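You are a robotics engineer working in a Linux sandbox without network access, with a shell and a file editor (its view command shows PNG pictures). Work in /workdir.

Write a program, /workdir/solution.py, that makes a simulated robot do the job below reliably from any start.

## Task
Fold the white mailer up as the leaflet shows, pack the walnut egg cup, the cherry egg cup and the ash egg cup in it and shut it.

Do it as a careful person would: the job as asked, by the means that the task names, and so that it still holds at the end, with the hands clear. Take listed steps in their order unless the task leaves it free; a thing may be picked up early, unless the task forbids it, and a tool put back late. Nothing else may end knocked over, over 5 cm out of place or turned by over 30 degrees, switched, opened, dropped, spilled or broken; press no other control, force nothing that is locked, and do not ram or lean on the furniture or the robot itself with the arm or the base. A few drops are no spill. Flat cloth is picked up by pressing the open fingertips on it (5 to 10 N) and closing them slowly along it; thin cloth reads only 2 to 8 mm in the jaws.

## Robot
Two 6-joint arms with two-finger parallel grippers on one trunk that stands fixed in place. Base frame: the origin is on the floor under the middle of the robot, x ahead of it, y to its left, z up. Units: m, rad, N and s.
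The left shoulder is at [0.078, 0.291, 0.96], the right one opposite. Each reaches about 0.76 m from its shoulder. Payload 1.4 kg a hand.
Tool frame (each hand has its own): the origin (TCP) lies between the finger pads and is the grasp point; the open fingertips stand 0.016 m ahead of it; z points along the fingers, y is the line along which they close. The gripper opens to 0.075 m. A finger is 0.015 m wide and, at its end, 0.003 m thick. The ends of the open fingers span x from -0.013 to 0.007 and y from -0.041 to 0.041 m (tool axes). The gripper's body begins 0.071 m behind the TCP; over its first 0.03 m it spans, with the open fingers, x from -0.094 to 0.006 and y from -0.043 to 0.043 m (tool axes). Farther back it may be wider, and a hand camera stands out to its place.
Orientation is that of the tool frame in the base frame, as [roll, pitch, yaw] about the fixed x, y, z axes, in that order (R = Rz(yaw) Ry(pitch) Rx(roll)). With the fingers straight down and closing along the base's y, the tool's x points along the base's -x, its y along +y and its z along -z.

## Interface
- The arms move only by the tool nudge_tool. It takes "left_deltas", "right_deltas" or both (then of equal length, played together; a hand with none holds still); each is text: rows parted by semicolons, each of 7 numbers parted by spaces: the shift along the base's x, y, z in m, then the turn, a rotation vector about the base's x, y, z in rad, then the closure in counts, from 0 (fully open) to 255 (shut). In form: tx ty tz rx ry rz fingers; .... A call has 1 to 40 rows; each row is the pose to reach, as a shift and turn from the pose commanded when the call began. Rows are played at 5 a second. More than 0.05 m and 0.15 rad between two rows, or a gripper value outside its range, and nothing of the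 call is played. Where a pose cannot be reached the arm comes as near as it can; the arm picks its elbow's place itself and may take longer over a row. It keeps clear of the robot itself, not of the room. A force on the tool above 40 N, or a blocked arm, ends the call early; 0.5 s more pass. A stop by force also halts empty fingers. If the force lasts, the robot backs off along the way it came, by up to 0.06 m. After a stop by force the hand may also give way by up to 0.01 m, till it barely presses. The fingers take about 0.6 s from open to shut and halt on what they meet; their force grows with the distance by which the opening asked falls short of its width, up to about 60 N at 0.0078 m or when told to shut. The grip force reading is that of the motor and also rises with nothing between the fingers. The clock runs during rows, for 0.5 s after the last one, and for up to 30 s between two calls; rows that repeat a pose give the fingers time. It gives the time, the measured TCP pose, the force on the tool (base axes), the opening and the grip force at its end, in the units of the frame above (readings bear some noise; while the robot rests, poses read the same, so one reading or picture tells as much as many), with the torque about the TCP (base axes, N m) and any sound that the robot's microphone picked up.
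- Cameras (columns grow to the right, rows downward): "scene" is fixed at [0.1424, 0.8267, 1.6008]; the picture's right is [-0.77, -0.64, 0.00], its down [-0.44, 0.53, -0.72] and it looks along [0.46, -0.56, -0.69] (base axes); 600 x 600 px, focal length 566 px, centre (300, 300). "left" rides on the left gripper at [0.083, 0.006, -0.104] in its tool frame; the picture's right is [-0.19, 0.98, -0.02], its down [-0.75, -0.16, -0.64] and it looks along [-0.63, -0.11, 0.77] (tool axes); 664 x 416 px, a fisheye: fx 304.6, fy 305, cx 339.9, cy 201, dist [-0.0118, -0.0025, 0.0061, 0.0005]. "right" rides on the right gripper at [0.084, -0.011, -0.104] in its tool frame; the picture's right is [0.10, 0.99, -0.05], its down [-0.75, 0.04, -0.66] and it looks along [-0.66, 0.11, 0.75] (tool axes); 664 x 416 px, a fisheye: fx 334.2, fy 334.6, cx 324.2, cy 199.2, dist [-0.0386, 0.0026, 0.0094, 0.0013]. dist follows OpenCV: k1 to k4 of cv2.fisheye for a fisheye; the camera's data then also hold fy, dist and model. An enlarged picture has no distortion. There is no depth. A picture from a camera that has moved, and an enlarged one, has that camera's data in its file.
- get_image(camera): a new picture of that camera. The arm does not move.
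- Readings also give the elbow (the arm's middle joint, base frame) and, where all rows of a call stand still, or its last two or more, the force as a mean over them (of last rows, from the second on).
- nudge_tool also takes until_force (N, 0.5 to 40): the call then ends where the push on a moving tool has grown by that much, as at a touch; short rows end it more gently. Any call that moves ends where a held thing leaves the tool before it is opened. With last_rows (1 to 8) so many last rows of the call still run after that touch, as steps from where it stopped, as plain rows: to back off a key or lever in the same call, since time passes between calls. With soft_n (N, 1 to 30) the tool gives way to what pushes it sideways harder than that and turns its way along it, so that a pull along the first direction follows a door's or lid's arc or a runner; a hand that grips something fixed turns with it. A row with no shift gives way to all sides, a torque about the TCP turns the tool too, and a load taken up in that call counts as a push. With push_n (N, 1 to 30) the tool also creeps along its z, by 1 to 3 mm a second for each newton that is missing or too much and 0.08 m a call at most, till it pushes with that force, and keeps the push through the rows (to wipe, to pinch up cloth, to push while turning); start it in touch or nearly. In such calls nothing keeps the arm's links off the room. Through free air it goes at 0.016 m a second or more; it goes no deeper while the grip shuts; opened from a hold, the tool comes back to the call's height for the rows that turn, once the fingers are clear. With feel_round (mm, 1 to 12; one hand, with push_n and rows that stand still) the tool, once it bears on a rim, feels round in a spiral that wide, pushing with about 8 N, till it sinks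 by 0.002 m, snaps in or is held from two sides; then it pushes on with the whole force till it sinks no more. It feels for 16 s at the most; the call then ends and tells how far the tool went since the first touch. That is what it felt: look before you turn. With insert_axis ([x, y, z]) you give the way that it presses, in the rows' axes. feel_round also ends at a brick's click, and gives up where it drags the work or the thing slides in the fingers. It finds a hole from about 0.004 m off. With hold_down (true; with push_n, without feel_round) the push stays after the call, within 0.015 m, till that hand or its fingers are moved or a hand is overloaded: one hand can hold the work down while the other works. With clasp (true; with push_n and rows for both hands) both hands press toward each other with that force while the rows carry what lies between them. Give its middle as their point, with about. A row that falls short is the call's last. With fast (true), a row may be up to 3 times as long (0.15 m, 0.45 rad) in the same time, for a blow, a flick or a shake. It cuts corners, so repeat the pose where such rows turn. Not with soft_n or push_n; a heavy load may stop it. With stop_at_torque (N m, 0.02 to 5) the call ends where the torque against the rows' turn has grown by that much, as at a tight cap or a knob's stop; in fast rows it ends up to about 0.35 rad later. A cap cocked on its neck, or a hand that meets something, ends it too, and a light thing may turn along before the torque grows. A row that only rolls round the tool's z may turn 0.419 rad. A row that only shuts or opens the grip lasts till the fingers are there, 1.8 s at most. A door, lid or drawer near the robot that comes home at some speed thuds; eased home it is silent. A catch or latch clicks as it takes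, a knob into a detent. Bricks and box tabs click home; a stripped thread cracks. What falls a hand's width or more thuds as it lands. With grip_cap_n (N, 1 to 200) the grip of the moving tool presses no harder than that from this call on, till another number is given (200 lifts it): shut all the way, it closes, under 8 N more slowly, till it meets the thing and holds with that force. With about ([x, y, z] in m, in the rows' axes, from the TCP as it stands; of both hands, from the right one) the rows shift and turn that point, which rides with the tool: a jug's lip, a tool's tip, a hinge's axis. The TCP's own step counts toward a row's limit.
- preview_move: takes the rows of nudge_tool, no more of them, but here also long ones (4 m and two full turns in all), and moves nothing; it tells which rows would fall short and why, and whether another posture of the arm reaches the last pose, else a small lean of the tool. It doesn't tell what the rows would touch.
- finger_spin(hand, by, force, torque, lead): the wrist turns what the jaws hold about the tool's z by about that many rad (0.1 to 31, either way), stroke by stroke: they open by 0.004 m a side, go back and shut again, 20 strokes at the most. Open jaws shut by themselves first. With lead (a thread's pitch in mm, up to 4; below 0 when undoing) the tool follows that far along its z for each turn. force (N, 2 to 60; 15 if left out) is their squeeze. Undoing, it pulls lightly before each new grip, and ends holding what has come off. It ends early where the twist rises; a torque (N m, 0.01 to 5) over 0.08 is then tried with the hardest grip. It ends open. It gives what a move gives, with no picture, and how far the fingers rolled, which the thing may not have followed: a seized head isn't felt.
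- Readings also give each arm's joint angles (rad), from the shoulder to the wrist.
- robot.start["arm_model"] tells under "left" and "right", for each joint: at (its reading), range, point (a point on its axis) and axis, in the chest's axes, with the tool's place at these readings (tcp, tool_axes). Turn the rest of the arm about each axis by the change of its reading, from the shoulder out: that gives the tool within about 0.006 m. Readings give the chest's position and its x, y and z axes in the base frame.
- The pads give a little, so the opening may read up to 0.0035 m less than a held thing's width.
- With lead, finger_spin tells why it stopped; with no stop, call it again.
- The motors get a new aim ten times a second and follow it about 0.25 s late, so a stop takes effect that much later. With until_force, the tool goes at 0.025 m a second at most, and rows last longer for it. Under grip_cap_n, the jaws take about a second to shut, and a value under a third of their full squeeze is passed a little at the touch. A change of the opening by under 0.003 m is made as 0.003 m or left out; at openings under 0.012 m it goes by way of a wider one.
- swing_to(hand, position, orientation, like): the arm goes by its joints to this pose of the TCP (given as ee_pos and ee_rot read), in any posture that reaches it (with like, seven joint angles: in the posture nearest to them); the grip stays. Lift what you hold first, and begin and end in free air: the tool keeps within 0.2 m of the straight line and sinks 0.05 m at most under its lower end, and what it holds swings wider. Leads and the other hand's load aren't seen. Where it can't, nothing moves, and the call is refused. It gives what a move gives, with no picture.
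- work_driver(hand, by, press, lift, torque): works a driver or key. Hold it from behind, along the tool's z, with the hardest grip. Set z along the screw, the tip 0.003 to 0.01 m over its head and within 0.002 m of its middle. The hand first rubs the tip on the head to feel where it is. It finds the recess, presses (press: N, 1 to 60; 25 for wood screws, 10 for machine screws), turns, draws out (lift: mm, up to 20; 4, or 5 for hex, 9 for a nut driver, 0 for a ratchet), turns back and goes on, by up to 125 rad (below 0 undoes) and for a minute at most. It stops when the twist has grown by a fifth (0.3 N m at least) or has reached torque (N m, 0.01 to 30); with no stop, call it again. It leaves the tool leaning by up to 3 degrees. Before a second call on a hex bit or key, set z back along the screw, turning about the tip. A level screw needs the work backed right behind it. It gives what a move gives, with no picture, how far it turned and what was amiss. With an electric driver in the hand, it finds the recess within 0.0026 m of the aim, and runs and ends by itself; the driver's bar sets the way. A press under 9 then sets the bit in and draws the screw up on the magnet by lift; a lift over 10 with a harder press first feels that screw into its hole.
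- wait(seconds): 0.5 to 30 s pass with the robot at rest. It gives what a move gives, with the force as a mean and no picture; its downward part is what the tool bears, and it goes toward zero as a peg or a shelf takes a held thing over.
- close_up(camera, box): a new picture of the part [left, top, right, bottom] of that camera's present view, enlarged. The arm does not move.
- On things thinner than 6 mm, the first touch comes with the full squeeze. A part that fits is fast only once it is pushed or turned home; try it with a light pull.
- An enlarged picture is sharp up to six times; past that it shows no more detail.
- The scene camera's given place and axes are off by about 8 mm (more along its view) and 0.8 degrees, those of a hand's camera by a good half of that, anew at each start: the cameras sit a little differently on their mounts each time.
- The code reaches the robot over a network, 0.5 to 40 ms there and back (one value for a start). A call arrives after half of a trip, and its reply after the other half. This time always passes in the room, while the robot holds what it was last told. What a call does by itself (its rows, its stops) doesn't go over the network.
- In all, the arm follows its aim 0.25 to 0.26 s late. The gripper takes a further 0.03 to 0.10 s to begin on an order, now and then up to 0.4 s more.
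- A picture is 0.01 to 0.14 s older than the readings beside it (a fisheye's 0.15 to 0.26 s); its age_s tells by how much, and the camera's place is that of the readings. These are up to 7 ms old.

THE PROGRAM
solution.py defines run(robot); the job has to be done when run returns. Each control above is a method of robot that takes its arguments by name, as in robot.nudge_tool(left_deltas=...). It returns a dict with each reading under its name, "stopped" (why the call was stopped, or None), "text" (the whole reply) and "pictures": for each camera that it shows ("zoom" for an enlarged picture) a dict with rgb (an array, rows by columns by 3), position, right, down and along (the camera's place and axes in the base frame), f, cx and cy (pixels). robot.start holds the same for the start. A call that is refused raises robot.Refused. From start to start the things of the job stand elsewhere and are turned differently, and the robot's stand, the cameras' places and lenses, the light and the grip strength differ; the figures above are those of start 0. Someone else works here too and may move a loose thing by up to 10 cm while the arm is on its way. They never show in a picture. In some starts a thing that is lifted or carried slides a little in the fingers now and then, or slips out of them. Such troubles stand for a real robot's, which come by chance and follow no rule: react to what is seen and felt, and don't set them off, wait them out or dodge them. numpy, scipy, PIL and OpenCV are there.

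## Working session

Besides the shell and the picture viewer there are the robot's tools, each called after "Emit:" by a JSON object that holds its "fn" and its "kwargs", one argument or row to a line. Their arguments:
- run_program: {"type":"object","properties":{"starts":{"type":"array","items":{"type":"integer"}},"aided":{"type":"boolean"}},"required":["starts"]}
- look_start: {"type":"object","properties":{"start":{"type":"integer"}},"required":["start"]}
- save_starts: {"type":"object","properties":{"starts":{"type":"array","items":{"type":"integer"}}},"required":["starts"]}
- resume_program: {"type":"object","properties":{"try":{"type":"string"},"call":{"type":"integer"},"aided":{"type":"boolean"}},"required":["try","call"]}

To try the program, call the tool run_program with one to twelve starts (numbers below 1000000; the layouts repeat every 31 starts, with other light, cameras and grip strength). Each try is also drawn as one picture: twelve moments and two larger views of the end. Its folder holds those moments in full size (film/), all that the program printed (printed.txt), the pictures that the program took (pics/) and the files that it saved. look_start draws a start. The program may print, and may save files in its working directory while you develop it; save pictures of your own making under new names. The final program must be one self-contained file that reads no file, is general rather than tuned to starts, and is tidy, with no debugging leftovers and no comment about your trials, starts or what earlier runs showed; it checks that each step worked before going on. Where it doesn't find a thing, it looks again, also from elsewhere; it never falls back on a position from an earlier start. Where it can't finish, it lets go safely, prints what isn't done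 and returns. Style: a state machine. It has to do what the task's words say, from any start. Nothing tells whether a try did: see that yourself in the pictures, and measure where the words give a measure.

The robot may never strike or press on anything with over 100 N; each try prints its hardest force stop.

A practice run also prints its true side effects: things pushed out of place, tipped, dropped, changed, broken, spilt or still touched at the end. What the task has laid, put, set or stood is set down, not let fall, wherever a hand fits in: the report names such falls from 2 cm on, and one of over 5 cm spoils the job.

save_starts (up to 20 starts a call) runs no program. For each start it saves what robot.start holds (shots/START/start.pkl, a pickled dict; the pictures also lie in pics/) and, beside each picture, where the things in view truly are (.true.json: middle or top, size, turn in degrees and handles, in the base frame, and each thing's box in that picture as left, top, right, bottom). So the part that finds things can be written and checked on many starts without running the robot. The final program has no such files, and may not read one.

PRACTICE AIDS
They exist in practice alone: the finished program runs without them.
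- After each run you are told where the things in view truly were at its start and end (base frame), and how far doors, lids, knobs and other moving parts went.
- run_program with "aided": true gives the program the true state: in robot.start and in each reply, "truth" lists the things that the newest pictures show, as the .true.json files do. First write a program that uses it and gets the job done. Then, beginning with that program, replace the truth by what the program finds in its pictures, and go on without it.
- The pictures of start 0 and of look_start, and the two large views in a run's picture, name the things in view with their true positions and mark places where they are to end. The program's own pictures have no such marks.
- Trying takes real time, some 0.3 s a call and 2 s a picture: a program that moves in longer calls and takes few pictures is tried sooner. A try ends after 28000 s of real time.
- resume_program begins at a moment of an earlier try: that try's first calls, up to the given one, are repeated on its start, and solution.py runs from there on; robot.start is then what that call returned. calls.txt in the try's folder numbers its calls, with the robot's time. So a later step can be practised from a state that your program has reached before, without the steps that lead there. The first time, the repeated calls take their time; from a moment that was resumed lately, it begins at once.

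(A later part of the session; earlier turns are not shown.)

```bash
cd /workdir && cat src/50_rig.py
```

```text
# ---------------------------------------------------------------- the robot

class Trouble(Exception):
    """A step did not work out."""


Way = namedtuple("Way", "pose gap force pace", defaults=(0.0, (0, 0, 0), 8.0))


class Belief:
    """A Kalman filter over the arms' errors, the scene camera's error and the mailer's place (x, y, z, yaw)."""
    PARTS = {"left": slice(0, 54), "right": slice(54, 108), "scene": slice(108, 114), "mailer": slice(114, 118)}
    PASSING = np.array([0.004, 0.002, 0.002, 0.004, 0.004, 0.004])

    def __init__(self):
        def twists(shift, angle):
            return [shift] * 3 + [angle] * 3
        arm = [0.044] * 6 + list(self.PASSING) + twists(5.5, 0.011) + twists(1.1, 0.005) * 5 + twists(1.5, 0.006)
        self.mean = np.zeros(118)
        self.cover = np.diag(np.square(arm * 2 + twists(18, 0.014) + [60, 60, 60, 0.06]))

    def __getitem__(self, part):
        return self.mean[self.PARTS[part]]

    def frame(self):
        return pose(self["mailer"][:3], rotvec(Z * self["mailer"][3]))

    def put(self, frame):
        self["mailer"][:] = [*frame[:3, 3], np.arctan2(frame[1, 0], frame[0, 0])]

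    def loosen(self, shift, degrees):
        part = self.PARTS["mailer"]
        self.cover[part, part] += np.diag([shift, shift, 0, np.radians(degrees)]) ** 2

    def travelled(self, side, distance):
        """An arm's passing errors are forgotten as its joints move."""
        index = self.PARTS[side].start + np.arange(6, 12)
        kept = np.exp(-distance / 0.3)
        self.mean[index] *= kept
        self.cover[index] *= kept
        self.cover[:, index] *= kept
        self.cover[index, index] += (1 - kept ** 2) * self.PASSING ** 2

    def expect(self, camera, sensitivity, pivot, held=False):
        """How the state moves a camera against the mailer, and the spread of that motion."""
        model = np.zeros((6, len(self.mean)))
        model[:, self.PARTS[camera]] = sensitivity
        model[:, self.PARTS["mailer"]] = -lever(np.eye(3), self["mailer"][:3], pivot)[:, [0, 1, 2, 5]]
        rocking = lever(np.eye(3), self["mailer"][:3], pivot) * [0.5, 0.5, 0.5, 0.004, 0.004, 0.002]
        rocking[:, 2:5] *= 4 if held else 1
        return model, model @ self.cover @ model.T + rocking @ rocking.T

    def update(self, model, spread, step, cover):
        gain = self.cover @ model.T @ np.linalg.inv(spread)
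        self.mean += gain @ step
        self.cover -= gain @ (spread - cover) @ gain.T
        self.cover = (self.cover + self.cover.T) / 2


class Arm:
    """One arm's readings, its last command and its calibrated kinematics."""
    STIFFNESS = np.array([80, 80, 80, 10, 10, 10]) * 1000.0
    FRICTION = np.array([0.0025, 0.0055, 0.004, 0.0035, 0.004, 0.004])

    def __init__(self, start, side):
        self.side = side
        self.nominal = self.chain = Chain(start, side)
        self.take(start)
        self.mount = invert(self.read) @ View(start["pictures"][side]).given
        self.sent, self.aim, self.seen_at = self.read, self.q, self.q
        self.sag, self.drag, self.push = np.zeros(6), np.zeros(6), np.zeros(3)
        self.gap, self.lost, self.laden = OPEN, False, False

    def take(self, reply):
        turned = Rotation.from_euler("xyz", reply[self.side + "_ee_rot"]).as_matrix()
        self.read = pose(np.array(reply[self.side + "_ee_pos"]) * 1000, turned)
        self.joints = list(reply[self.side + "_joint angles"])
        self.q = np.array(self.joints)[Chain.JOINTS]
        self.opening = reply[self.side + "_opening"] * 1000
        self.force = np.array(reply[self.side + "_contact_force"])

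    def lose_track(self, pushing):
        """A call was cut short: the command is guessed from where the arm stands."""
        self.aim, self.push, self.lost = self.q, self.push * pushing, True
        self.sent = self.nominal.forward(self.q + self.give(self.q, self.push))[0]

    def tool(self):
        return self.chain.forward(self.q)[0]

    def aimed(self):
        return self.chain.forward(self.aim)[0]

    def astray(self):
        return np.linalg.norm(apply(self.tool(), TIP) - apply(self.aimed(), TIP))

    def balls(self, q=None, gap=None):
        """Balls that cover the arm and a cup in its jaws."""
        q, gap = (self.q, self.opening) if q is None else (q, gap)
        balls = self.chain.balls(q, gap)
        return np.vstack([balls, CUP_BALLS + [*self.chain.forward(q)[0][:3, 3] - CUP_GRIP * Z, 0]]) if self.laden else balls

    def give(self, q, push):
        """How far the soft joints yield while the fingertips push with a force."""
        tool, jacobian, _ = self.chain.forward(q)
        return jacobian.T @ np.r_[push, np.cross(tool[:3, :3] @ TIP, push)] / self.STIFFNESS

    def rows(self, ways, each=0):
        """Joint angles, gap and fingertip force, five times a second, on straight lines through the ways."""
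        rows, q, last, gap, push = [], self.aim, self.aimed(), self.gap, self.push
        for way in ways:
            step, more = difference(way.pose, last), np.array(way.force) - push
            size = np.linalg.norm(step[:3]) + 3 * np.linalg.norm(more)
            count = each or int(np.ceil(max(size / way.pace, np.linalg.norm(step[3:]) / min(0.1, way.pace / 70), 1)))
            for k in range(1, count + 1):
                q, miss = self.chain.inverse(moved(last, step * k / count), q)
                if miss > 6:
                    raise Trouble(f"the {self.side} arm can't reach")
                rows.append((q, way.gap, push + more * k / count))
            rows += rows[-1:] * (4 if gap and not way.gap else 0)
            last, gap, push = way.pose, way.gap, np.array(way.force, float)
        return rows

    def order(self, rows):
        """The rows as text, allowing for the joints' give, friction and sag."""
        lines, origin, last = [], self.sent, self.sent
        for q, self.gap, self.push in rows:
            load = self.give(q, self.push)
            self.drag = np.clip(self.drag + (q - self.aim) / 2, -self.FRICTION, self.FRICTION)
            self.aim = q
            step = difference(self.nominal.forward(np.clip(q + load + self.drag + self.sag, *self.chain.limits.T))[0], last)
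            last = moved(last, step / max(1, np.linalg.norm(step[:3]) / 49, np.linalg.norm(step[3:]) / 0.145))
            step = difference(last, origin) * [0.001, 0.001, 0.001, 1, 1, 1]
            lines.append(" ".join(f"{v:.5f}" for v in step) + f" {int(round(255 * (1 - self.gap / OPEN)))}")
        self.sent = last
        return ";".join(lines)


class Rig:
    """Moves the arms, takes pictures and keeps track of the mailer."""

    def __init__(self, robot):
        self.robot = robot
        self.arms = {side: Arm(robot.start, side) for side in SIDES}
        self.belief = Belief()
        self.mailer = None
        self.doubt, self.rivals = dict.fromkeys(NAMES[1:], 0.3), []
        self.bench, self.cups, self.album = None, [], []
        self.heard = ""
        self.first_pictures = robot.start["pictures"]
        self.random = np.random.default_rng(1)
        self.holding, self.seated = {}, set()
        self.caution = 45.0

    def play(self, rows, **options):
        """Plays rows for one or both arms; tells whether they all ran."""
        count = max(map(len, rows.values()))
        for first in range(0, count, 40):
            orders = {side + "_deltas": self.arms[side].order((part + part[-1:] * count)[first:min(first + 40, count)])
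                      for side, part in rows.items()}
            reply = self.note(self.robot.nudge_tool(**orders, **options))
            for side in rows:
                if reply["stopped"] or side + " hand out of reach" in reply["text"]:
                    self.arms[side].lose_track(pushing=not reply["stopped"])
            if reply["stopped"] or "hand out of reach" in reply["text"]:
                return False
        return True

    def note(self, reply):
        self.heard += reply["text"]
        for arm in self.arms.values():
            arm.take(reply)
        return reply

    def wait(self, seconds):
        self.note(self.robot.wait(seconds=seconds))

    def regain_track(self, side):
        """In free air: commands an absolute pose, so that the arm's command is known again."""
        arm = self.arms[side]
        try:
            self.note(self.robot.swing_to(hand=side, position=list(arm.sent[:3, 3] / 1000), like=arm.joints,
                                          orientation=list(Rotation.from_matrix(arm.sent[:3, :3]).as_euler("xyz"))))
            arm.lost = False
        except self.robot.Refused:
            pass

    def move(self, side, *ways, **options):
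        return self.play({side: self.arms[side].rows(ways)}, **options)

    def settle(self, side, within=2.2):
        """In free air: learns the arm's sag until it rests where it is aimed."""
        arm = self.arms[side]
        for _ in range(2):
            if arm.astray() < within:
                break
            arm.sag = np.clip(arm.sag + 0.8 * (arm.aim - arm.q), -0.04, 0.04)
            self.play({side: [(arm.aim, arm.gap, arm.push)]})

    def view(self, camera, picture=None):
        """A new picture, with the camera put where it is believed to be."""
        view = View(picture or self.robot.get_image(camera=camera)["pictures"][camera])
        if camera == "scene":
            where = moved(view.given, self.belief["scene"])
        else:
            arm = self.arms[camera]
            self.belief.travelled(camera, np.linalg.norm(arm.q - arm.seen_at))
            arm.seen_at = arm.q
            self.recalibrate()
            where = arm.tool() @ arm.mount
        view.put(where, np.vstack([self.cup_balls()] + [arm.balls() + [0, 0, 0, 0.6 * self.caution * (side != camera)]
                                                        for side, arm in self.arms.items()]))
        return view

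    def recalibrate(self):
        for side, arm in self.arms.items():
            arm.chain = arm.nominal.adjusted(self.belief[side].reshape(9, 6))

    def fit(self, camera, view, slides=((0, 0), (12, 6), (45, 12))):
        """Finds the mailer in a view and learns from it; gives the fit, or None. It may have slid as slides say."""
        if camera == "scene":
            pivot, sensitivity = view.camera[:3, 3], np.eye(6)
        else:
            arm = self.arms[camera]
            pivot, sensitivity = arm.tool()[:3, 3], arm.chain.sensitivity(arm.q)
        tries = []
        for slide, rival in itertools.product(slides, [{}] + self.rivals):
            belief = copy.deepcopy(self.belief)
            belief.loosen(*slide)
            model, spread = belief.expect(camera, sensitivity, pivot, bool(self.holding))
            fit = Fit(copy.copy(view), self.mailer.folded(rival), pivot, spread, self.doubt)
            if fit.solve():
                belief.update(model, spread, fit.step, fit.cover[:6, :6])
                tries.append((fit.evidence - 1.5 * slide[1], fit, belief, slide))
            if rival == ([{}] + self.rivals)[-1] and any(entry[1].found.mean() > 0.84 for entry in tries):
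                break
        if not tries:
            return None
        _, fit, self.belief, slide = max(tries, key=lambda entry: entry[0])
        self.recalibrate()
        view.camera = self.belief.frame() @ invert(fit.mailer.frame) @ fit.view.camera
        self.mailer = Mailer(self.belief.frame(), fit.mailer.angles)
        if self.caution:
            self.album = self.album * (slide[0] < 20) + [(view, invert(self.mailer.frame) @ view.camera)]
        self.doubt = dict(zip(NAMES[1:], np.maximum(np.degrees(np.sqrt(np.diag(fit.cover)[6:])), 0.3)))
        return fit

    def look(self, camera):
        return self.fit(camera, self.view(camera))

    def loose(self, name):
        """Whether a crease is neither flat on the table nor locked in a side wall."""
        return not self.mailer.lies(name) and not (name.split()[0] in self.seated and not name.endswith("wing"))

    def locate(self, camera):
        """Looks where the mailer is now that it has been touched."""
        self.doubt = {name: np.hypot(doubt, 1.5 if self.loose(name) else 0.2) for name, doubt in self.doubt.items()}
        view = self.view(camera, self.enlarged() if camera == "scene" else None)
        return self.fit(camera, view, ((3, 1.5), (12, 6), (45, 12)))

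    def enlarged(self):
        """The part of the scene camera's picture that should show the mailer."""
        view, middle = View(self.first_pictures["scene"]), apply(self.mailer.frame, [0, 50, 30])
        view.camera = moved(view.given, self.belief["scene"])
        half = view.focal[0] * 290 / np.linalg.norm(middle - view.camera[:3, 3])
        centre = np.clip(view.project(middle), half, len(view.rgb) - half)
        return self.robot.close_up(camera="scene", box=[int(v) for v in (*(centre - half), *(centre + half))])["pictures"]["zoom"]

    def expect(self, angles, doubt):
        self.mailer = self.mailer.folded(angles)
        self.doubt.update(dict.fromkeys(angles, doubt))

    def intend(self, angles, doubt):
        """Notes how the next motion should leave some creases; that it leaves them alone is a rival guess."""
        self.rivals = [{name: self.mailer.angles[name] for name in angles} | rival for rival in self.rivals or [{}]]
        self.expect(angles, doubt)

    def rests_at(self, frame, shift, degrees):
        """The mailer has been moved along the table to about this frame."""
        self.belief.put(pose([*frame[:2, 3], self.mailer.frame[2, 3]], frame[:3, :3]))
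        self.belief.loosen(shift, degrees)
        self.mailer = Mailer(self.belief.frame(), self.mailer.angles)

    def elbow_room(self, balls):
        """How far an arm stays from the robot's platform."""
        return (np.linalg.norm(np.maximum(balls[:, [0, 2]] - PLATFORM, 0), axis=1) - balls[:, 3]).min()

    def room(self, balls):
        """How far an arm stays from the table, the robot's platform and the things around."""
        body = balls[balls[:, 3] > 9]
        gap = (body[:, 2] - body[:, 3]).min() - self.mailer.frame[2, 3]
        return min(gap, self.elbow_room(balls), self.bench.gap(balls) - self.caution, ball_gap(balls, self.cup_balls()))

    def cup_balls(self):
        return np.reshape([CUP_BALLS + [*foot, 0] for foot in self.cups], (-1, 4))

    def route(self, side, goal, gap):
        """Rows through free air to the joint angles goal."""
        arm = self.arms[side]
        other = self.arms[OTHER[side]].balls()

        def clearance(q):
            balls = arm.balls(q, max(gap, arm.gap, arm.opening))
            return min(self.room(balls), (balls[:, 2] - balls[:, 3]).min() - self.mailer.frame[2, 3] - 5,
                       ball_gap(balls, other) - 8, self.mailer.gap(balls))

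        def line(a, b):
            count = int(np.ceil(max(np.abs(b - a) @ [17, 15, 13, 9, 7, 5] / 1.4, np.abs(b - a).max() / 0.1, 1)))
            return [a + (b - a) * (k + 1) / count for k in range(count)]

        @functools.cache
        def lifted(end, height, outward):
            q = (arm.aim, goal)[end]
            tool = arm.chain.forward(q)[0]
            back = np.interp(tool[0, 3], [250, 550], [0, 0.6]) * max(height, outward)
            return arm.chain.inverse(shifted(tool, [-back, -SIGN[side] * outward, height]), q, 0.05)[0]

        need = min(22, clearance(arm.aim) - 2, clearance(goal) - 2)
        if arm.laden:
            with contextlib.suppress(Trouble):
                rows = arm.rows([Way(arm.chain.forward(goal)[0], gap, pace=22)])
                if all(clearance(row[0]) > need for row in rows):
                    return rows
        detours = sorted(itertools.product((0, 50, 110, 180), (0, 80, 180), repeat=2), key=sum)
        for least, (a, b, c, d) in itertools.product((need, min(need, 9), min(need - 3, 2)), detours):
            stops = [arm.aim, lifted(0, a, b), lifted(1, c, d), goal]
            path = [q for p, n in zip(stops, stops[1:]) if n is goal or np.abs(n - p).max() > 1e-3 for q in line(p, n)]
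            if all(clearance(q) > least for q in path[2::4] + path):
                return [(q, gap, np.zeros(3)) for q in path]
        raise Trouble(f"no free way for the {side} arm")

    def travel(self, side, goal, gap):
        for _ in range(2):
            if self.play({side: self.route(side, goal, gap)}):
                if self.arms[side].lost or self.arms[side].astray() > 9:
                    self.regain_track(side)
                return
        raise Trouble(f"the {side} arm was stopped on its way")

    def posture(self, side, tool, margin=0.06):
        """Joint angles for a tool pose, well inside the arm's range, or None."""
        arm = self.arms[side]
        near = arm.nominal.guess(tool)
        if np.abs(near - np.clip(near, *arm.chain.limits.T)).max() > 0.2:
            return None
        q, miss = arm.chain.inverse(tool, near, margin)
        return q if miss < 0.5 and q[2] > 0.62 else None
```

```bash
cd /workdir && cat src/60_hands.py src/45_bench.py
```

```text
# ---------------------------------------------------------------- what the hands can do

Key = namedtuple("Key", "way mailer touching")
Plan = namedtuple("Plan", "margin option q swept")
Task = namedtuple("Task", "side motion options brace holds roll during", defaults=(None, (), 0, slice(None)))
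Team = namedtuple("Team", "margin work held")


def leaning(toward, degrees, camera):
    """Tool axes with the fingers down, the hand leaning toward one side and its camera on another."""
    return turn(np.cross(Z, unit(toward)), degrees) @ axes(-Z, camera)


def attitude(side, toward, lean, camera):
    """The same in the mailer's axes, for either side: bearings count from outward (0) by the front (90)."""
    outward, sense = X * SIGN[side], -SIGN[side]
    return leaning(turn(Z, sense * toward) @ outward, lean, turn(Z, sense * camera) @ outward)


def tip_at(point, r, tip=TIP):
    return pose(point - r @ tip, r)


def withdrawn(key, distance):
    return key._replace(way=Way(key.way.pose @ pose(-distance * Z), key.way.gap, pace=15))


def moving(crease):
    return [name for name, carried in zip(NAMES, CARRIED[crease]) if carried]


def backed(mailer, name, spot, r, finger=0):
    """The shut hand (axes r), or one finger of it, with its tip behind a spot of a panel and just touching it."""
    placed = mailer.placement(name)
    tool = tip_at(apply(placed, [spot[0], spot[1], 0]), r)
    skin = np.where(FINGER_SKIN * Y * finger < 0, 0, FINGER_SKIN)
    skin = apply(invert(placed) @ tool, skin)
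    under = panel_at(skin)
    return shifted(tool, -skin[under == NAMES.index(name), 2].max(initial=0) * placed[:3, 2])


def caged(mailer, name, spot, r, slack=0.0):
    """The jaws round a folded crease: one fingertip on a spot of the flap, the other finger behind its parent."""
    parent = PANELS[name].parent
    across = r[:, 1] @ mailer.placement(parent)[:3, 2]
    tool = backed(mailer, name, spot, r, np.sign(across))
    face = apply(invert(mailer.placement(parent)) @ tool, FINGER_SKIN * [1, 0, 1])
    over = (panel_at(face) == NAMES.index(parent)) | (FINGER_SKIN[:, 2] == TIP[2])
    gap = np.clip(face[over, 2].max() / abs(across) + slack, 0, OPEN)
    return Key(Way(tool @ pose(-np.sign(across) * gap / 2 * Y), gap, pace=5), mailer, moving(parent))


class Hands(Rig):
    """Plans motions for one or both hands, holds the mailer and moves it about."""
    ENOUGH, TIGHT = 8.0, -3.0

    def rate(self, side, keys, option=None):
        """How much room an arm has all through a motion; None if it can't make it."""
        arm, margin, swept, first = self.arms[side], 99.0, [], None
        for way, mailer, touching in keys:
            q = self.posture(side, way.pose)
            if q is None:
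                return None
            loaded = q + arm.give(q, np.array(way.force, float))
            if (loaded < arm.chain.limits[:, 0]).any() or (loaded > arm.chain.limits[:, 1]).any():
                return None
            first = q if first is None else first
            balls = arm.chain.balls(q, way.gap)
            margin = min(margin, self.room(balls) - 4, mailer.gap(balls, touching))
            margin = min(margin, self.elbow_room(arm.nominal.balls(loaded, way.gap)))
            if way.force[2] < -3:
                margin = min(margin, self.bench.depth(apply(way.pose, TIP)) - 3)
            sunk = balls[balls[:, 2] < self.mailer.frame[2, 3] - 3]
            margin = (-self.bench.depth(sunk) - sunk[:, 3] - 5).min(initial=margin)
            swept.append(balls)
            if margin < self.TIGHT:
                return None
        return Plan(margin, option, first, np.array(swept))

    def plans(self, side, motion, options, others=None, count=1):
        """The first options under which a motion has room enough, else the roomiest."""
        found = []
        for option in options:
            plan = self.rate(side, motion(*option), option)
            if plan and others is not None:
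                plan = plan._replace(margin=min(plan.margin, ball_gap(np.vstack(plan.swept), others) - 10))
            found += [plan] if plan else []
            if sum(p.margin >= self.ENOUGH for p in found) >= count:
                break
        return sorted(found, key=lambda p: -min(p.margin, self.ENOUGH))[:count]

    def park(self, side):
        self.let_go(side)
        spot = [240, -SIGN[side] * 560, self.mailer.frame[2, 3] + 220]
        if np.linalg.norm(self.arms[side].tool()[:3, 3] - spot) > 25:
            self.travel(side, self.posture(side, pose(spot, leaning(-X, 15, -X))), self.arms[side].gap)

    def vantage(self, side, target, worth, ranges=(190, 330), count=25):
        """Takes a hand to where worth(view, q) is highest among random views of a target."""
        self.let_go(side)
        arm, found = self.arms[side], []
        other = self.arms[OTHER[side]].balls()
        view, home = View(self.first_pictures[side]), (arm.chain.points[0] - target) * [1, 1, 0]
        for _ in range(2500):
            lean, roll = self.random.normal(0, 75, 2)
            r = leaning(turn(Z, lean) @ home, self.random.uniform(0, 60), turn(Z, roll) @ home)
            sight = r @ arm.mount[:3, :3] @ unit([self.random.uniform(-0.4, 0.4), self.random.uniform(-0.35, 0), 1])
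            tool = tip_at(target - self.random.uniform(*ranges) * sight, r, arm.mount[:3, 3])
            q = self.posture(side, tool) if tool[2, 3] > self.mailer.frame[2, 3] + 75 + self.caution else None
            if q is None:
                continue
            balls = arm.chain.balls(q, OPEN)
            if min(self.room(balls), min(self.mailer.gap(balls), ball_gap(balls, other) - 10) - self.caution) > 15:
                view.put(tool @ arm.mount, np.vstack([balls, other]))
                found.append((worth(view, q), q))
                if len(found) == count:
                    break
        if not found:
            raise Trouble(f"the {side} hand finds no place to look from")
        self.travel(side, max(found, key=lambda entry: entry[0])[1], OPEN)

    def inspect(self, side, *names):
        """Lets go and looks at the mailer from where its place and some creases show best."""
        arm, names = self.arms[side], [name for name in set(names).union(*self.rivals) if not name.endswith(("top", "inner"))]

        def worth(view, q):
            pivot = arm.chain.forward(q)[0][:3, 3]
            fit = Fit(view, self.mailer, pivot, np.diag([25] * 3 + [0.0004] * 3), self.doubt)
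            edges = Outline(view, self.mailer)
            jacobian = fit.jacobian(edges) * np.where(edges.free, 0.6, 0.3)[:, None]
            doubt = np.degrees(np.sqrt(np.diag(np.linalg.inv(jacobian.T @ jacobian + fit.prior))[5:]))
            return (min(edges.free.sum(), 300) / 100 - sum(np.log(0.6 + doubt[NAMES.index(name)]) for name in names)
                    - 0.15 * np.linalg.norm(q - arm.q))

        for attempt, clear in enumerate((0.83, 0.78, 0.74, 0.7, 0.6)):
            self.doubt.update({name: max(self.doubt[name], min(4 * attempt, 9)) for name in NAMES[1:] if self.loose(name)})
            self.doubt.update({name: max(self.doubt[name], 4) for name in names})
            self.vantage(side, apply(self.mailer.frame, [0, 20, 40]), worth, (250, 370))
            fit = self.locate(side)
            if fit and fit.found.mean() > clear and all(self.doubt[name] < 2.5 + attempt for name in names):
                self.rivals = []
                return
            if not fit:
                self.park(OTHER[side])
                self.locate("scene")
        raise Trouble("the mailer doesn't look as it should")

    def follow(self, side, keys):
        if not self.move(side, *(key.way for key in keys)):
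            raise Trouble(f"the {side} hand was stopped")

    def approach(self, side, q, gap):
        """Takes a hand to the start of a motion and makes sure that the mailer is still where it was."""
        frame = self.mailer.frame
        self.travel(side, q, gap)
        self.settle(side)
        if not any(self.locate(camera) for camera in (side, OTHER[side], "scene")):
            raise Trouble("the mailer isn't to be seen where it was")
        if np.linalg.norm(difference(self.mailer.frame, frame) * [1, 1, 1, 150, 150, 150]) > 25:
            raise Trouble("the mailer has moved")

    def hold(self, side, brace, plan):
        self.let_go(side)
        self.approach(side, plan.q, brace(side, *plan.option)[0].way.gap)
        keys = brace(side, *plan.option)
        self.holding[side] = plan.option, keys[0].way.gap, 48
        self.follow(side, keys)
        self.expect({name: min(a, 90) for name, a in keys[-1].mailer.angles.items() if a != self.mailer.angles[name]}, 3)

    def let_go(self, side):
        """A hand that is at the card eases off, opens and draws back."""
        if side in self.holding:
            arm, (_, gap, reach) = self.arms[side], self.holding.pop(side)
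            tool, gap = arm.tool(), max(gap, arm.gap)
            outs = [shifted(tool, share * reach * unit(up * Z - tool[:3, 2])) for share in (1, 0.6) for up in (0, 0.7, 3)]
            out = next((out for out in outs if self.posture(side, out, 0.01) is not None), tool)
            self.move(side, *(Way(tool, width) for width in np.linspace(arm.gap, gap, 3)),
                      Way(shifted(tool, 0.3 * (out - tool)[:3, 3]), gap), Way(out, gap, pace=15), grip_cap_n=200)

    def rolling(self, side, tool, degrees):
        """Where a holding hand goes to lift the other hand's side of the mailer."""
        return Way(self.mailer.rolled(OTHER[side], degrees).frame @ invert(self.mailer.frame) @ tool)

    def arrange(self, task):
        """The roomiest plans for a task's working and holding hand."""
        helper, best = OTHER[task.side], Team(-99, None, None)
        kept = self.holding.get(helper, [None])[0]
        for work in self.plans(task.side, task.motion, task.options, count=3 if task.brace else 1):
            if not task.brace:
                return Team(work.margin, work, None)
            states = [key.mailer for key in task.motion(*work.option)[task.during]]

            def holding(*option):
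                keys = task.brace(helper, *option)
                way, mailer, touching = keys[-1]
                mine = {name: a for name, a in mailer.angles.items() if a != self.mailer.angles[name]}
                keys += [Key(self.rolling(helper, way.pose, task.roll), mailer.rolled(task.side, task.roll), touching)]
                return keys + [Key(way, mailer.folded(state.angles | mine), touching) for state in states[::-2]]

            holds = sorted(task.holds, key=lambda option: option != kept)
            for held in self.plans(helper, holding, holds, np.vstack(work.swept[task.during])):
                if min(work.margin, held.margin) > best.margin:
                    best = Team(min(work.margin, held.margin), work, held)
            if best.margin >= min(self.ENOUGH, work.margin):
                break
        return best

    def prepare(self, task, gap=0, reach=48):
        """One hand takes hold, the other goes to its start; gives its keys. It will let go by gap and draw back by reach."""
        side, helper = task.side, OTHER[task.side]
        margin, work, held = self.arrange(task)
        if margin < self.TIGHT:
            raise Trouble("the arms have no room")
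        self.let_go(side)
        if not held:
            if helper in self.holding or ball_gap(self.arms[helper].balls(), np.vstack(work.swept)) < 40:
                self.park(helper)
        elif self.holding.get(helper, [None])[0] != held.option:
            if ball_gap(self.arms[side].balls(), np.vstack(held.swept)) < 40:
                self.park(side)
            self.hold(helper, task.brace, held)
        self.approach(side, work.q, task.motion(*work.option)[0].way.gap)
        self.holding[side] = work.option, gap, reach
        return task.motion(*work.option)


# ---------------------------------------------------------------- the table top

CUP_HEIGHT, CUP_GRIP = 42.0, 33.0
CUP_BALLS = np.array([[0, 0, 16, 19], [0, 0, 36, 23]])
CELL, CORNER = 5.0, np.array([100.0, -750.0])
CELLS = np.mgrid[0:180, 0:300].transpose(1, 2, 0) * CELL + CORNER


def level(points, height):
    return np.concatenate([points[..., :2], np.full(points.shape[:-1] + (1,), height)], -1)


def find_blank(view, heights):
    """The frame in which the flat blank's outline best fits a view."""
    best, pick = (-1, None), EDGE_CUT & (panel_at(EDGE_POINT + 6 * EDGE_OUT) < 0)
    for height in heights:
        points = level(CELLS, height)
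        pale = cv2.GaussianBlur(np.log(view.sample(view.pale, view.project(points)) + 40), (0, 0), 1.2)
        fall = -np.dstack(np.gradient(pale))
        fall *= view.shows(points)[..., None] / (np.linalg.norm(fall, axis=2, keepdims=True) + 0.03)
        fall = np.pad(fall, ((60, 60), (60, 60), (0, 0))).astype(np.float32)
        for yaw in range(0, 360, 3):
            pattern = np.zeros((121, 121, 2), np.float32)
            cell = np.round(EDGE_POINT[pick] @ turn(Z, yaw).T / CELL).astype(int) + 60
            np.add.at(pattern, (cell[:, 0], cell[:, 1]), (EDGE_OUT[pick] @ turn(Z, yaw).T)[:, :2])
            _, score, _, (column, row) = cv2.minMaxLoc(cv2.matchTemplate(fall, pattern, cv2.TM_CCORR))
            if score / pick.sum() > best[0]:
                best = score / pick.sum(), pose(points[row, column], turn(Z, yaw))
    return best


def from_card(frame, points):
    """How far points on the table are from the flat blank."""
    local = apply(invert(frame), level(points, frame[2, 3]))[..., :2] + MAP_ORIGIN
    cell = np.clip(local, 0, len(BLANK_DISTANCE) - 1)
    return BLANK_DISTANCE[cell[..., 1].astype(int), cell[..., 0].astype(int)] + np.linalg.norm(local - cell, axis=-1)


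class Bench:
    """The table top as some views show it round the flat blank: its near edge and what stands on it."""

    def __init__(self, views, frame):
        self.height = frame[2, 3]
        self.point, self.inward = self.find_edge(views, frame)
        points = level(CELLS, self.height)
        away, inside = from_card(frame, points), self.depth(points) > 15
        bare, seen = np.zeros((2, *away.shape))
        for view in views:
            shown = view.shows(points) & (unit(view.camera[:3, 3] - points)[..., 2] > 0.4)
            rgb = np.log(view.sample(cv2.GaussianBlur(view.rgb, (0, 0), 1), view.project(points)) + 8)
            around, card = shown & inside & (away > 10) & (away < 90), shown & (away == 0)
            if around.sum() > 200 and card.sum() > 100:
                tint = rgb[..., :2] - rgb[..., 2:]
                wood, white = np.median(tint[around], 0), np.median(tint[card], 0)
                bare += shown & ((tint - white) @ (wood - white) > 0.62 * (wood - white) @ (wood - white))
                seen += shown
        taken = ndimage.binary_opening((bare < 0.3 * seen) & inside & (away > 12), iterations=2)
        parts, count = ndimage.label(taken)
        self.taken = (np.bincount(parts.ravel()) * CELL ** 2 > 6000)[parts] & taken
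        self.free = ndimage.distance_transform_edt(~self.taken) * CELL

    def find_edge(self, views, frame):
        xs, ys = np.arange(150, 600, 1.5), np.arange(-450, 650, 6.0)
        points = level(np.dstack(np.meshgrid(xs, ys, indexing="ij")), self.height)
        steps, off_card = np.zeros(points.shape[:2]), from_card(frame, points) > 12
        for view in views:
            bright = np.log(view.sample(view.rgb[..., 0], view.project(points)) + 10)
            outer, inner, farther = (np.roll(bright, k, 0) for k in (2, -2, -24))
            step = np.clip(inner - outer, -0.12, 0.12) - np.clip(farther - inner - 0.12, 0, 0.12)
            steps += step * (view.shows(points) & off_card & np.roll(off_card, -24, 0))
        best = -np.inf, None, None
        for slope in np.arange(-0.35, 0.35, 0.004):
            rows = np.arange(len(xs) - 30)[:, None] + np.round(slope * ys / 1.5).astype(int)
            score = (steps[np.clip(rows, 0, len(xs) - 1), np.arange(len(ys))] * (rows > 2) * (rows < len(xs) - 25)).sum(1)
            score[xs[:-30] + slope * frame[1, 3] > frame[0, 3] - 30] = -np.inf
            if score.max() > best[0]:
                best = score.max(), np.array([xs[score.argmax()], 0, self.height]), unit([1, -slope, 0])
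        return best[1:]

    def depth(self, points):
        """How far points lie behind the near edge."""
        return (points[..., :2] - self.point[:2]) @ self.inward[:2]

    def clearance(self, points):
        cell = np.clip(np.round((points[..., :2] - CORNER) / CELL), 0, np.array(self.free.shape) - 1).astype(int)
        return self.free[cell[..., 0], cell[..., 1]]

    def gap(self, balls):
        """How far balls stay from the things on the table, which are taken to be tall."""
        return (np.hypot(self.clearance(balls), np.maximum(balls[:, 2] - self.height - 275, 0)) - balls[:, 3]).min()


def find_cups(views, bench, low, high):
    """Upright cups between two corners, found by their round rims: (clearness, foot), the clearest first."""
    cell = 1.25
    points = level(np.mgrid[low[0]:high[0]:cell, low[1]:high[1]:cell].transpose(1, 2, 0), bench.height + CUP_HEIGHT)
    offset = cell * (np.arange(-19, 20)[:, None] + 1j * np.arange(-19, 20))
    rings = [np.exp(-((abs(offset) - radius) / 2.2) ** 4) for radius in (17, 18.5, 20)]
    total, seen = np.zeros(points.shape[:2]), np.zeros(points.shape[:2])
    for view in views:
        coarse = points[::4, ::4]
        shown = view.shows(coarse) & (unit(view.camera[:3, 3] - coarse)[..., 2] > 0.45)
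        shown = cv2.resize(shown.astype(np.float32), points.shape[1::-1])
        rgb = np.log(view.sample(view.soft, view.project(points)) + 15)
        dx, dy = (ndimage.gaussian_filter(rgb, (0.8, 0.8, 0), order) for order in ((1, 0, 0), (0, 1, 0)))
        grain = ((dx + 1j * dy) ** 2).sum(2)
        grain *= shown / (abs(grain) + 0.003)
        scores = [signal.fftconvolve(grain, ring * np.exp(-2j * np.angle(offset)) / ring.sum(), "same").real for ring in rings]
        weight = np.clip(2 * cv2.blur(shown, (33, 33)) - 1, 0, 1)
        total += weight * ndimage.maximum_filter(np.max(scores, 0), 7 if len(views) > 1 else 1)
        seen += weight
    score = cv2.GaussianBlur(total / np.maximum(seen, 0.8), (0, 0), 1)
    score *= (bench.depth(points) > 0) & (bench.clearance(points) > 0)
    peaks = np.argwhere((score == ndimage.maximum_filter(score, 45)) & (score > 0.15))
    return sorted(((score[i, j], points[i, j] - CUP_HEIGHT * Z) for i, j in peaks), key=lambda cup: -cup[0])
```

```bash
cd /workdir && cat src/65_moves.py src/68_tasks.py
```

```text
class Moves(Hands):
    """The motions that fold the mailer, each as a list of keys."""

    def pressing(self, side, spot, toward, lean, camera):
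        """The shut fingertips press on a spot of the flat card."""
        r = attitude(side, toward, lean, camera)
        corner = TIP + X * 6 * np.clip(-8 * r[2, 0], -1, 1)
        tool = self.mailer.frame @ tip_at([SIGN[side] * spot[0], spot[1], CARD], r, corner)
        ways = [Way(shifted(tool, Z * 70), pace=25), Way(shifted(tool, Z * 10), pace=15), Way(tool, pace=5),
                Way(tool, force=-18 * Z)]
        return [Key(way, self.mailer, ()) for way in ways]

    def dragging(self, side, frames, spot, lean):
        """The shut fingertips press on the flat card and slide it through the frames."""
        home = (self.arms[side].chain.points[0] - apply(frames[0], [*spot, 0])) * [1, 1, 0]
        r = leaning(-SIGN[side] * Y, lean, home)
        tools = [tip_at(apply(frame, [*spot, CARD]), r, TIP + X * 6 * np.clip(-8 * r[2, 0], -1, 1)) for frame in frames]
        ways = [Way(shifted(tools[0], Z * 60), pace=25), Way(shifted(tools[0], Z * 8), pace=15), Way(tools[0], pace=4)]
        return [Key(way, self.mailer, ()) for way in ways + [Way(tool, force=-8 * Z) for tool in tools]]

    def pinching(self, side, name, states, spot, heading, flip):
        """The jaws pass round a panel, shut and lead it through the states; the grip is given as for the right side."""
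        s = SIGN[side]
        along = turn(Z, 90 + s * (heading - 90)) @ X
        middle = 2 * CARD if name.endswith("outer") else CARD / 2
        grip = tip_at([s * spot[0], spot[1], middle], axes(along, s * flip * np.cross(Z, along)))
        tools = [state.placement(name) @ grip for state in states]
        tools[0] = about(apply(tools[0], TIP), rotvec(np.cross(tools[0][:3, 1], tools[1][:3, 1]))) @ tools[0]
        ways = [Way(tools[0] @ pose(-45 * Z), 36, pace=15), Way(tools[0], 36), Way(tools[0], 14)] + [Way(t) for t in tools]
        touching = moving(name) + [PANELS[name].parent] + [other for other in NAMES if other.endswith("ear")]
        return [Key(way, state, touching) for way, state in zip(ways, states[:1] * 3 + states)]

    def clamping(self, side, name, angles, spot, heading, flip, down):
        """The jaws pinch an upright panel, set some creases by it and bear down."""
        keys = self.pinching(side, name, [self.mailer, self.mailer.folded(angles)], spot, heading, flip)
        return keys + [keys[-1]._replace(way=keys[-1].way._replace(force=-down * Z))]

    def forking(self, x, toward, tilt, lean, goal):
        """One open finger reaches under the overhanging front wall and folds it up."""
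        r = turn(X, lean) @ leaning(toward * X, tilt, toward * X)
        corner = TIP + [6 * np.sign(tilt), -OPEN / 2 * np.sign(r[1, 1]), 0]
        frame, panel, down = self.mailer.frame, PANELS["front"], turn(X, lean) @ -Z

        def key(angle, push=0.0, off=(0, 0, 0), pace=4):
            out = turn(panel.axis, angle) @ panel.out
            point = panel.at + x * X + WALL * out + 9 * (down if angle < 90 - lean else -out) + off
            force = -push * out + np.cross(panel.axis, out) * 1.2 * (angle > 0 and not np.any(off))
            return Key(Way(frame @ tip_at(point, r, corner), OPEN, frame[:3, :3] @ force, pace),
                       self.mailer.folded({"front": angle}), moving("front"))

        return [key(0, off=[0, -10, 40], pace=15), key(0, off=[0, -10, 0], pace=8), key(0, 3), key(15, 3), key(30, 2), key(45, 1),
                key(65), key(90), key(goal), key(70, off=[0, -3, 3]), key(70, off=[0, -6, 50], pace=12)]

    def sweeping(self, crease, spot, angles, first, last):
        """The shut fingers push a panel round its crease, while the hand turns from one attitude to another."""
        keys = []
        for share, angle in zip(np.linspace(0, 1, len(angles)), angles):
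            state = self.mailer.folded({crease: angle})
            r = self.mailer.frame[:3, :3] @ rotvec(share * logrot(last @ first.T)) @ first
            keys.append(Key(Way(backed(state, crease, spot, r), pace=6), state, [crease]))
        return [Key(Way(keys[0].way.pose @ pose(-65 * Z), pace=15), self.mailer, ())] + keys

    def swinging(self, side, spot, heading, first, middle, last):
        """The jaws pinch a wing of the rolled blank and swing the back wall over by it."""
        name = side + " wing"
        states = [self.mailer.rolled(side, 12).folded({name: first})] * 2
        for back, lid in ((20, 0), (55, -12), (85, -22), (110, -32), (130, -42), (150, -52), (82, -15)):
            wing = np.interp(back, [20, 60, 105], [max(12, first), middle, last])
            states.append(self.mailer.folded({"back": back, "lid": lid, name: wing}))
        keys = self.pinching(side, name, states, spot, heading, 1)
        for k, key in enumerate(keys[6:-1], 6):
            force = key.mailer.placement("back")[:3, 2] * key.mailer.angles["back"] / 50
            keys[k] = key._replace(way=key.way._replace(force=force))
        return [withdrawn(keys[0], 25)._replace(mailer=self.mailer)] + keys + [withdrawn(keys[-1], 48)]

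    def wiping(self, side, tilt):
        """The fingers scoop up a side flap; one keeps the outer wall upright while the other rolls the inner wall in."""
        s, keys = SIGN[side], []
        names = [f"{side} {part}" for part in ("outer", "top", "inner", "front ear", "back ear")]
        for x, z, lean, gap, inward, down, outer, inner in (
                (235, 80, 55, 0, 0, 0, 0, 0), (222, 30, 55, 0, 0, 0, 0, 0), (183, 32, 55, 0, 0, 0, 20, 0),
                (174, 42, 55, 0, 0, 0, 28, 0), (158, 60, 45, 10, 0, 0, 45, 0), (128, 90, 30, 48, 0, 0, 68, 4),
                (88, 96, 30, 48, 0.5, 0, 85, 10), (60, 83, 30, 52, 1, 1, 90, 25), (48, 57, 30, 54, 0, 1.5, 90, 45),
                (59, 29, 15, 38, 0, 1.5, 90, 67), (68, 18, 0, 28, 0, 2, 90, 80), (70, 6, 0, 26, 0, 2, 90, 82)):
            r = turn(Y, s * lean) @ attitude(side, 90, tilt, 90)
            tool = self.mailer.frame @ tip_at([s * x, -5, z], r, TIP + [6, -gap / 2 * np.sign(r[0, 1]) * s, 0])
            way = Way(tool, gap, self.mailer.frame[:3, :3] @ [-s * inward, 0, -down], 5)
            keys.append(Key(way, self.mailer.folded(dict(zip(names, (outer, inner, inner)))), names))
        return keys

    def straddling(self, side, tilt):
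        """The jaws come down over a doubled wall."""
        key = self.wiping(side, tilt)[-1]
        return [withdrawn(key, 85), key]

    def seating(self, side, lean, tilt):
        """The flank of the shut fingers presses on the inner edge of a doubled wall's top."""
        r = turn(Y, SIGN[side] * lean) @ attitude(side, 90, tilt, 90)
        tool = self.mailer.frame @ tip_at([SIGN[side] * 85.5, 0, 56.5], r, np.array([-4, -5 * np.sign(r[2, 1]), -1]))
        ways = [Way(shifted(tool, 45 * Z)), Way(shifted(tool, 6 * Z))] + [Way(tool, force=-force * Z, pace=3) for force in (4, 9)]
        return [Key(way, self.mailer, [name for name in NAMES if name.startswith(side)]) for way in ways]

    def twisting(self, side, name, path, spot, heading):
        """The jaws pinch a flap of the lid and lead it along a path of lid and flap angles."""
        states = [self.mailer.folded({"lid": lid, name: max(flap, min(self.mailer.angles[name], 60))}) for lid, flap in path]
        keys = self.pinching(side, name, [self.mailer] + states, spot, heading, 1)
        return keys + [withdrawn(keys[-1], 48)]

    def squeezing(self, side, goal, heading, lean, flip):
        """The jaws squeeze a wing toward the lid."""
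        name, s = side + " wing", SIGN[side]
        along, now = turn(Z, 90 + s * (heading - 90)) @ X, self.mailer.angles[name]
        r = self.mailer.placement("lid")[:3, :3] @ turn(Y, s * lean) @ axes(along, s * flip * np.cross(Z, along))
        steps = [(now - 20, 22), (now, 18), (max(now, 90), 14), (125, 8), (goal, 0), (120, 8), (90, 20)]
        keys = [caged(self.mailer.folded({name: angle}), name, (s * 116, 185), r, slack) for angle, slack in steps]
        return [withdrawn(keys[0], 30)] + keys + [withdrawn(keys[-1], 50)]

    def shutting(self, side, tilt, flip, lean, caught):
        """A fingertip on the tuck flap raises the lid; the jaws lead the flap in; the rear finger pushes the lid home."""
        lid, tuck = self.mailer.angles["lid"], self.mailer.angles["tuck"]

        def hand(turned):
            return self.mailer.frame[:3, :3] @ turn(X, turned) @ attitude(side, 0, tilt, 90 - 90 * flip)

        keys = []
        for a, b, slack, force in ((lid, tuck - 20, 25, 0), (lid, tuck, 20, 0), (lid, 85, 20, 1.5), (5, 85, 20, 1.5),
                                   (caught, 85, 10, 1.5), (caught, 105, 5, 2), (caught, 118, 0, 2), (50, 118, -1, 1),
                                   (64, 118, -1, 0), (77, 118, -1, 0)):
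            key = caged(self.mailer.folded({"lid": a, "tuck": b}), "tuck", (0, 256), hand(lean + max(a - caught, 0)), slack)
            keys.append(key._replace(way=key.way._replace(force=-force * key.mailer.placement("lid")[:3, 1])))
        rear, gap = np.sign(hand(0)[:, 1] @ self.mailer.frame[:3, 1]), key.way.gap
        spot = apply(invert(key.mailer.placement("lid")) @ key.way.pose, TIP + rear * gap / 2 * Y)
        for angle, turned, more, force in ((77, lean + 65 - caught, 3, 0.5), (77, 22, 7, 1), (77, 12, 13, 1), (79, 12, 26, 1),
                                           (90, 12, 26, 1), (90, 12, 26, 6)):
            state = self.mailer.folded({"lid": angle, "tuck": 90})
            tool = backed(state, "lid", spot, hand(turned), rear) @ pose(-rear * (gap + more) / 2 * Y)
            keys.append(Key(Way(tool, gap + more, -force * Z, 4), state, ()))
        return [key._replace(touching=NAMES) for key in [withdrawn(keys[0], 30)] + keys]

    def gripping(self, foot, roll, lean, gap):
        """The open jaws come down round a cup."""
        toward = turn(Z, roll) @ X
        tool = pose(foot + CUP_GRIP * Z, leaning(toward, lean, toward))
        return [Key(Way(shifted(tool, up * Z), gap, pace=pace), self.mailer, ()) for up, pace in ((70, 15), (30, 10), (0, 6))]


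class Tasks(Moves):
    """Each fold as a motion with its options, and the ways to hold the mailer meanwhile."""
    TRAY_HOLDS = [("front", {"front": 94}, (x, -95), heading, -1, 7) for x, heading in ((45, 135), (35, 145), (45, 125))]

    def presses(self, *spots):
        return [(spot, toward, lean, camera) for lean in (25, 38, 12) for spot in spots for toward in (30, 0, 65)
                for camera in (90, 45, 135)]

    def carry_task(self, side, frames):
        def motion(heading):
            lifted = [shifted(frame, 4 * Z) for frame in [self.mailer.frame, *frames]]
            states = [Mailer(frame, self.mailer.angles) for frame in [self.mailer.frame, *lifted, frames[-1]]]
            keys = self.pinching(side, "front", states, (45, -82), heading, -1)
            return keys + [withdrawn(keys[-1], 48)]

        return Task(side, motion, [(110,), (125,), (140,), (90,)])

    def fork_task(self, side):
        s = SIGN[side]
        options = [(s * 50, s * toward, tilt * toward, lean, 118) for lean in (11, 9) for toward in (1, -1) for tilt in (15, 30)]
        return Task(side, self.forking, options, self.pressing, self.presses((50, -15), (70, 10)))

    def front_task(self, side):
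        def motion(lean, back):
            r, angles = attitude(side, 0, lean, 0), np.linspace(max(self.mailer.angles["front"] - 15, 35), 165, 9)
            return self.sweeping("front", (SIGN[side] * 60, -100), angles, turn(X, back) @ r, turn(X, 12) @ r)

        options = [(lean, back) for back in (12, 4, -4) for lean in (25, 35, 15)]
        return Task(side, motion, options, self.pressing, self.presses((50, 25), (70, 35)))

    def back_tasks(self, side):
        """While the wing is taken, the front wall is held; while the wall is swung, the flat card."""
        options = [(spot, heading, *wing) for wing in ((15, 0, -15), (15, 5, -8))
                   for spot, heading in (((95, 190), 195), ((95, 190), 180), ((90, 165), 195))]
        pinches = [("front", {}, (45, -80), heading, -1, 0) for heading in (110, 125, 140)]
        task = Task(side, functools.partial(self.swinging, side), options, self.clamping, pinches, 12, slice(7))
        return [task, task._replace(brace=self.pressing, holds=self.presses((130, -20)), roll=0, during=slice(6, None))]

    def ear_task(self, side, wall):
        name = f"{side} {wall} ear"

        def motion(first, last):
            return self.sweeping(name, (SIGN[side] * 130, 76 if wall == "back" else -72),
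                                 np.linspace(self.mailer.angles[name] - 20, 155, 7), attitude(side, *first), attitude(side, *last))

        options = {"front": [((toward, 30, camera), (20, 32, 80)) for camera in (10, 30) for toward in (40, 20, 0)],
                   "back": [((25, 52, 118), (75, 40, 95)), ((25, 52, 118), (55, 36, 95)), ((15, 42, 100), (40, 33, 95))]}
        holds = [("front", {"front": 76}, (45, -92), heading, -1, 4) for heading in (110, 125, 135)]
        return Task(side, motion, options[wall], self.clamping, holds)

    def upright_task(self, side, goal):
        options = [("front", {"front": goal}, (45, -92), heading, -1, 5) for heading in (110, 125, 135)]
        return Task(side, functools.partial(self.clamping, side), options)

    def wall_task(self, side, first):
        other = OTHER[side]
        holds = [(other + " outer", {}, (112, 0), heading, 1, 8) for heading in (160, 145, 175)]
        if first:
            ear = other + " back ear"
            holds = [(ear, {"back": 90, ear: 90}, (122, 93), heading, 1, 8) for heading in (235, 225, 245)]
        return Task(side, functools.partial(self.wiping, side), [(20,), (10,), (30,)], self.clamping, holds, 11)

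    def straddle_task(self, side):
        return Task(side, functools.partial(self.straddling, side), [(20,), (10,), (30,)])

    def seat_task(self, side):
        return Task(side, functools.partial(self.seating, side), [(lean, tilt) for lean in (52, 45) for tilt in (15, 25, 5)])

    def wing_task(self, side):
        path = [(8, 0), (8, 30), (8, 60), (8, 90), (8, 115), (4, 62)]
        return Task(side, functools.partial(self.twisting, side, side + " wing", path, (106, 188)), [(225,), (210,), (240,)],
                    self.clamping, self.TRAY_HOLDS)

    def squeeze_task(self, side, goal):
        options = [(heading, lean, flip) for lean in (10, 0, -10) for heading in (210, 225) for flip in (1, -1)]
        return Task(side, functools.partial(self.squeezing, side, goal), options, self.clamping, self.TRAY_HOLDS)

    def tuck_task(self, side):
        path = [(0, 20), (-25, 60), (-45, 95), (-60, 115), (-33, 62)]
        return Task(side, functools.partial(self.twisting, side, "tuck", path, (25, 252)), [(225,), (240,), (255,)],
                    self.clamping, self.TRAY_HOLDS)

    def shut_task(self, side):
        options = [(tilt, 1, lean, caught) for lean in (8, 0, 16) for caught in (38, 30) for tilt in (45, 30, 15)]
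        return Task(side, functools.partial(self.shutting, side), options, self.clamping, self.TRAY_HOLDS, 0, slice(5))
```

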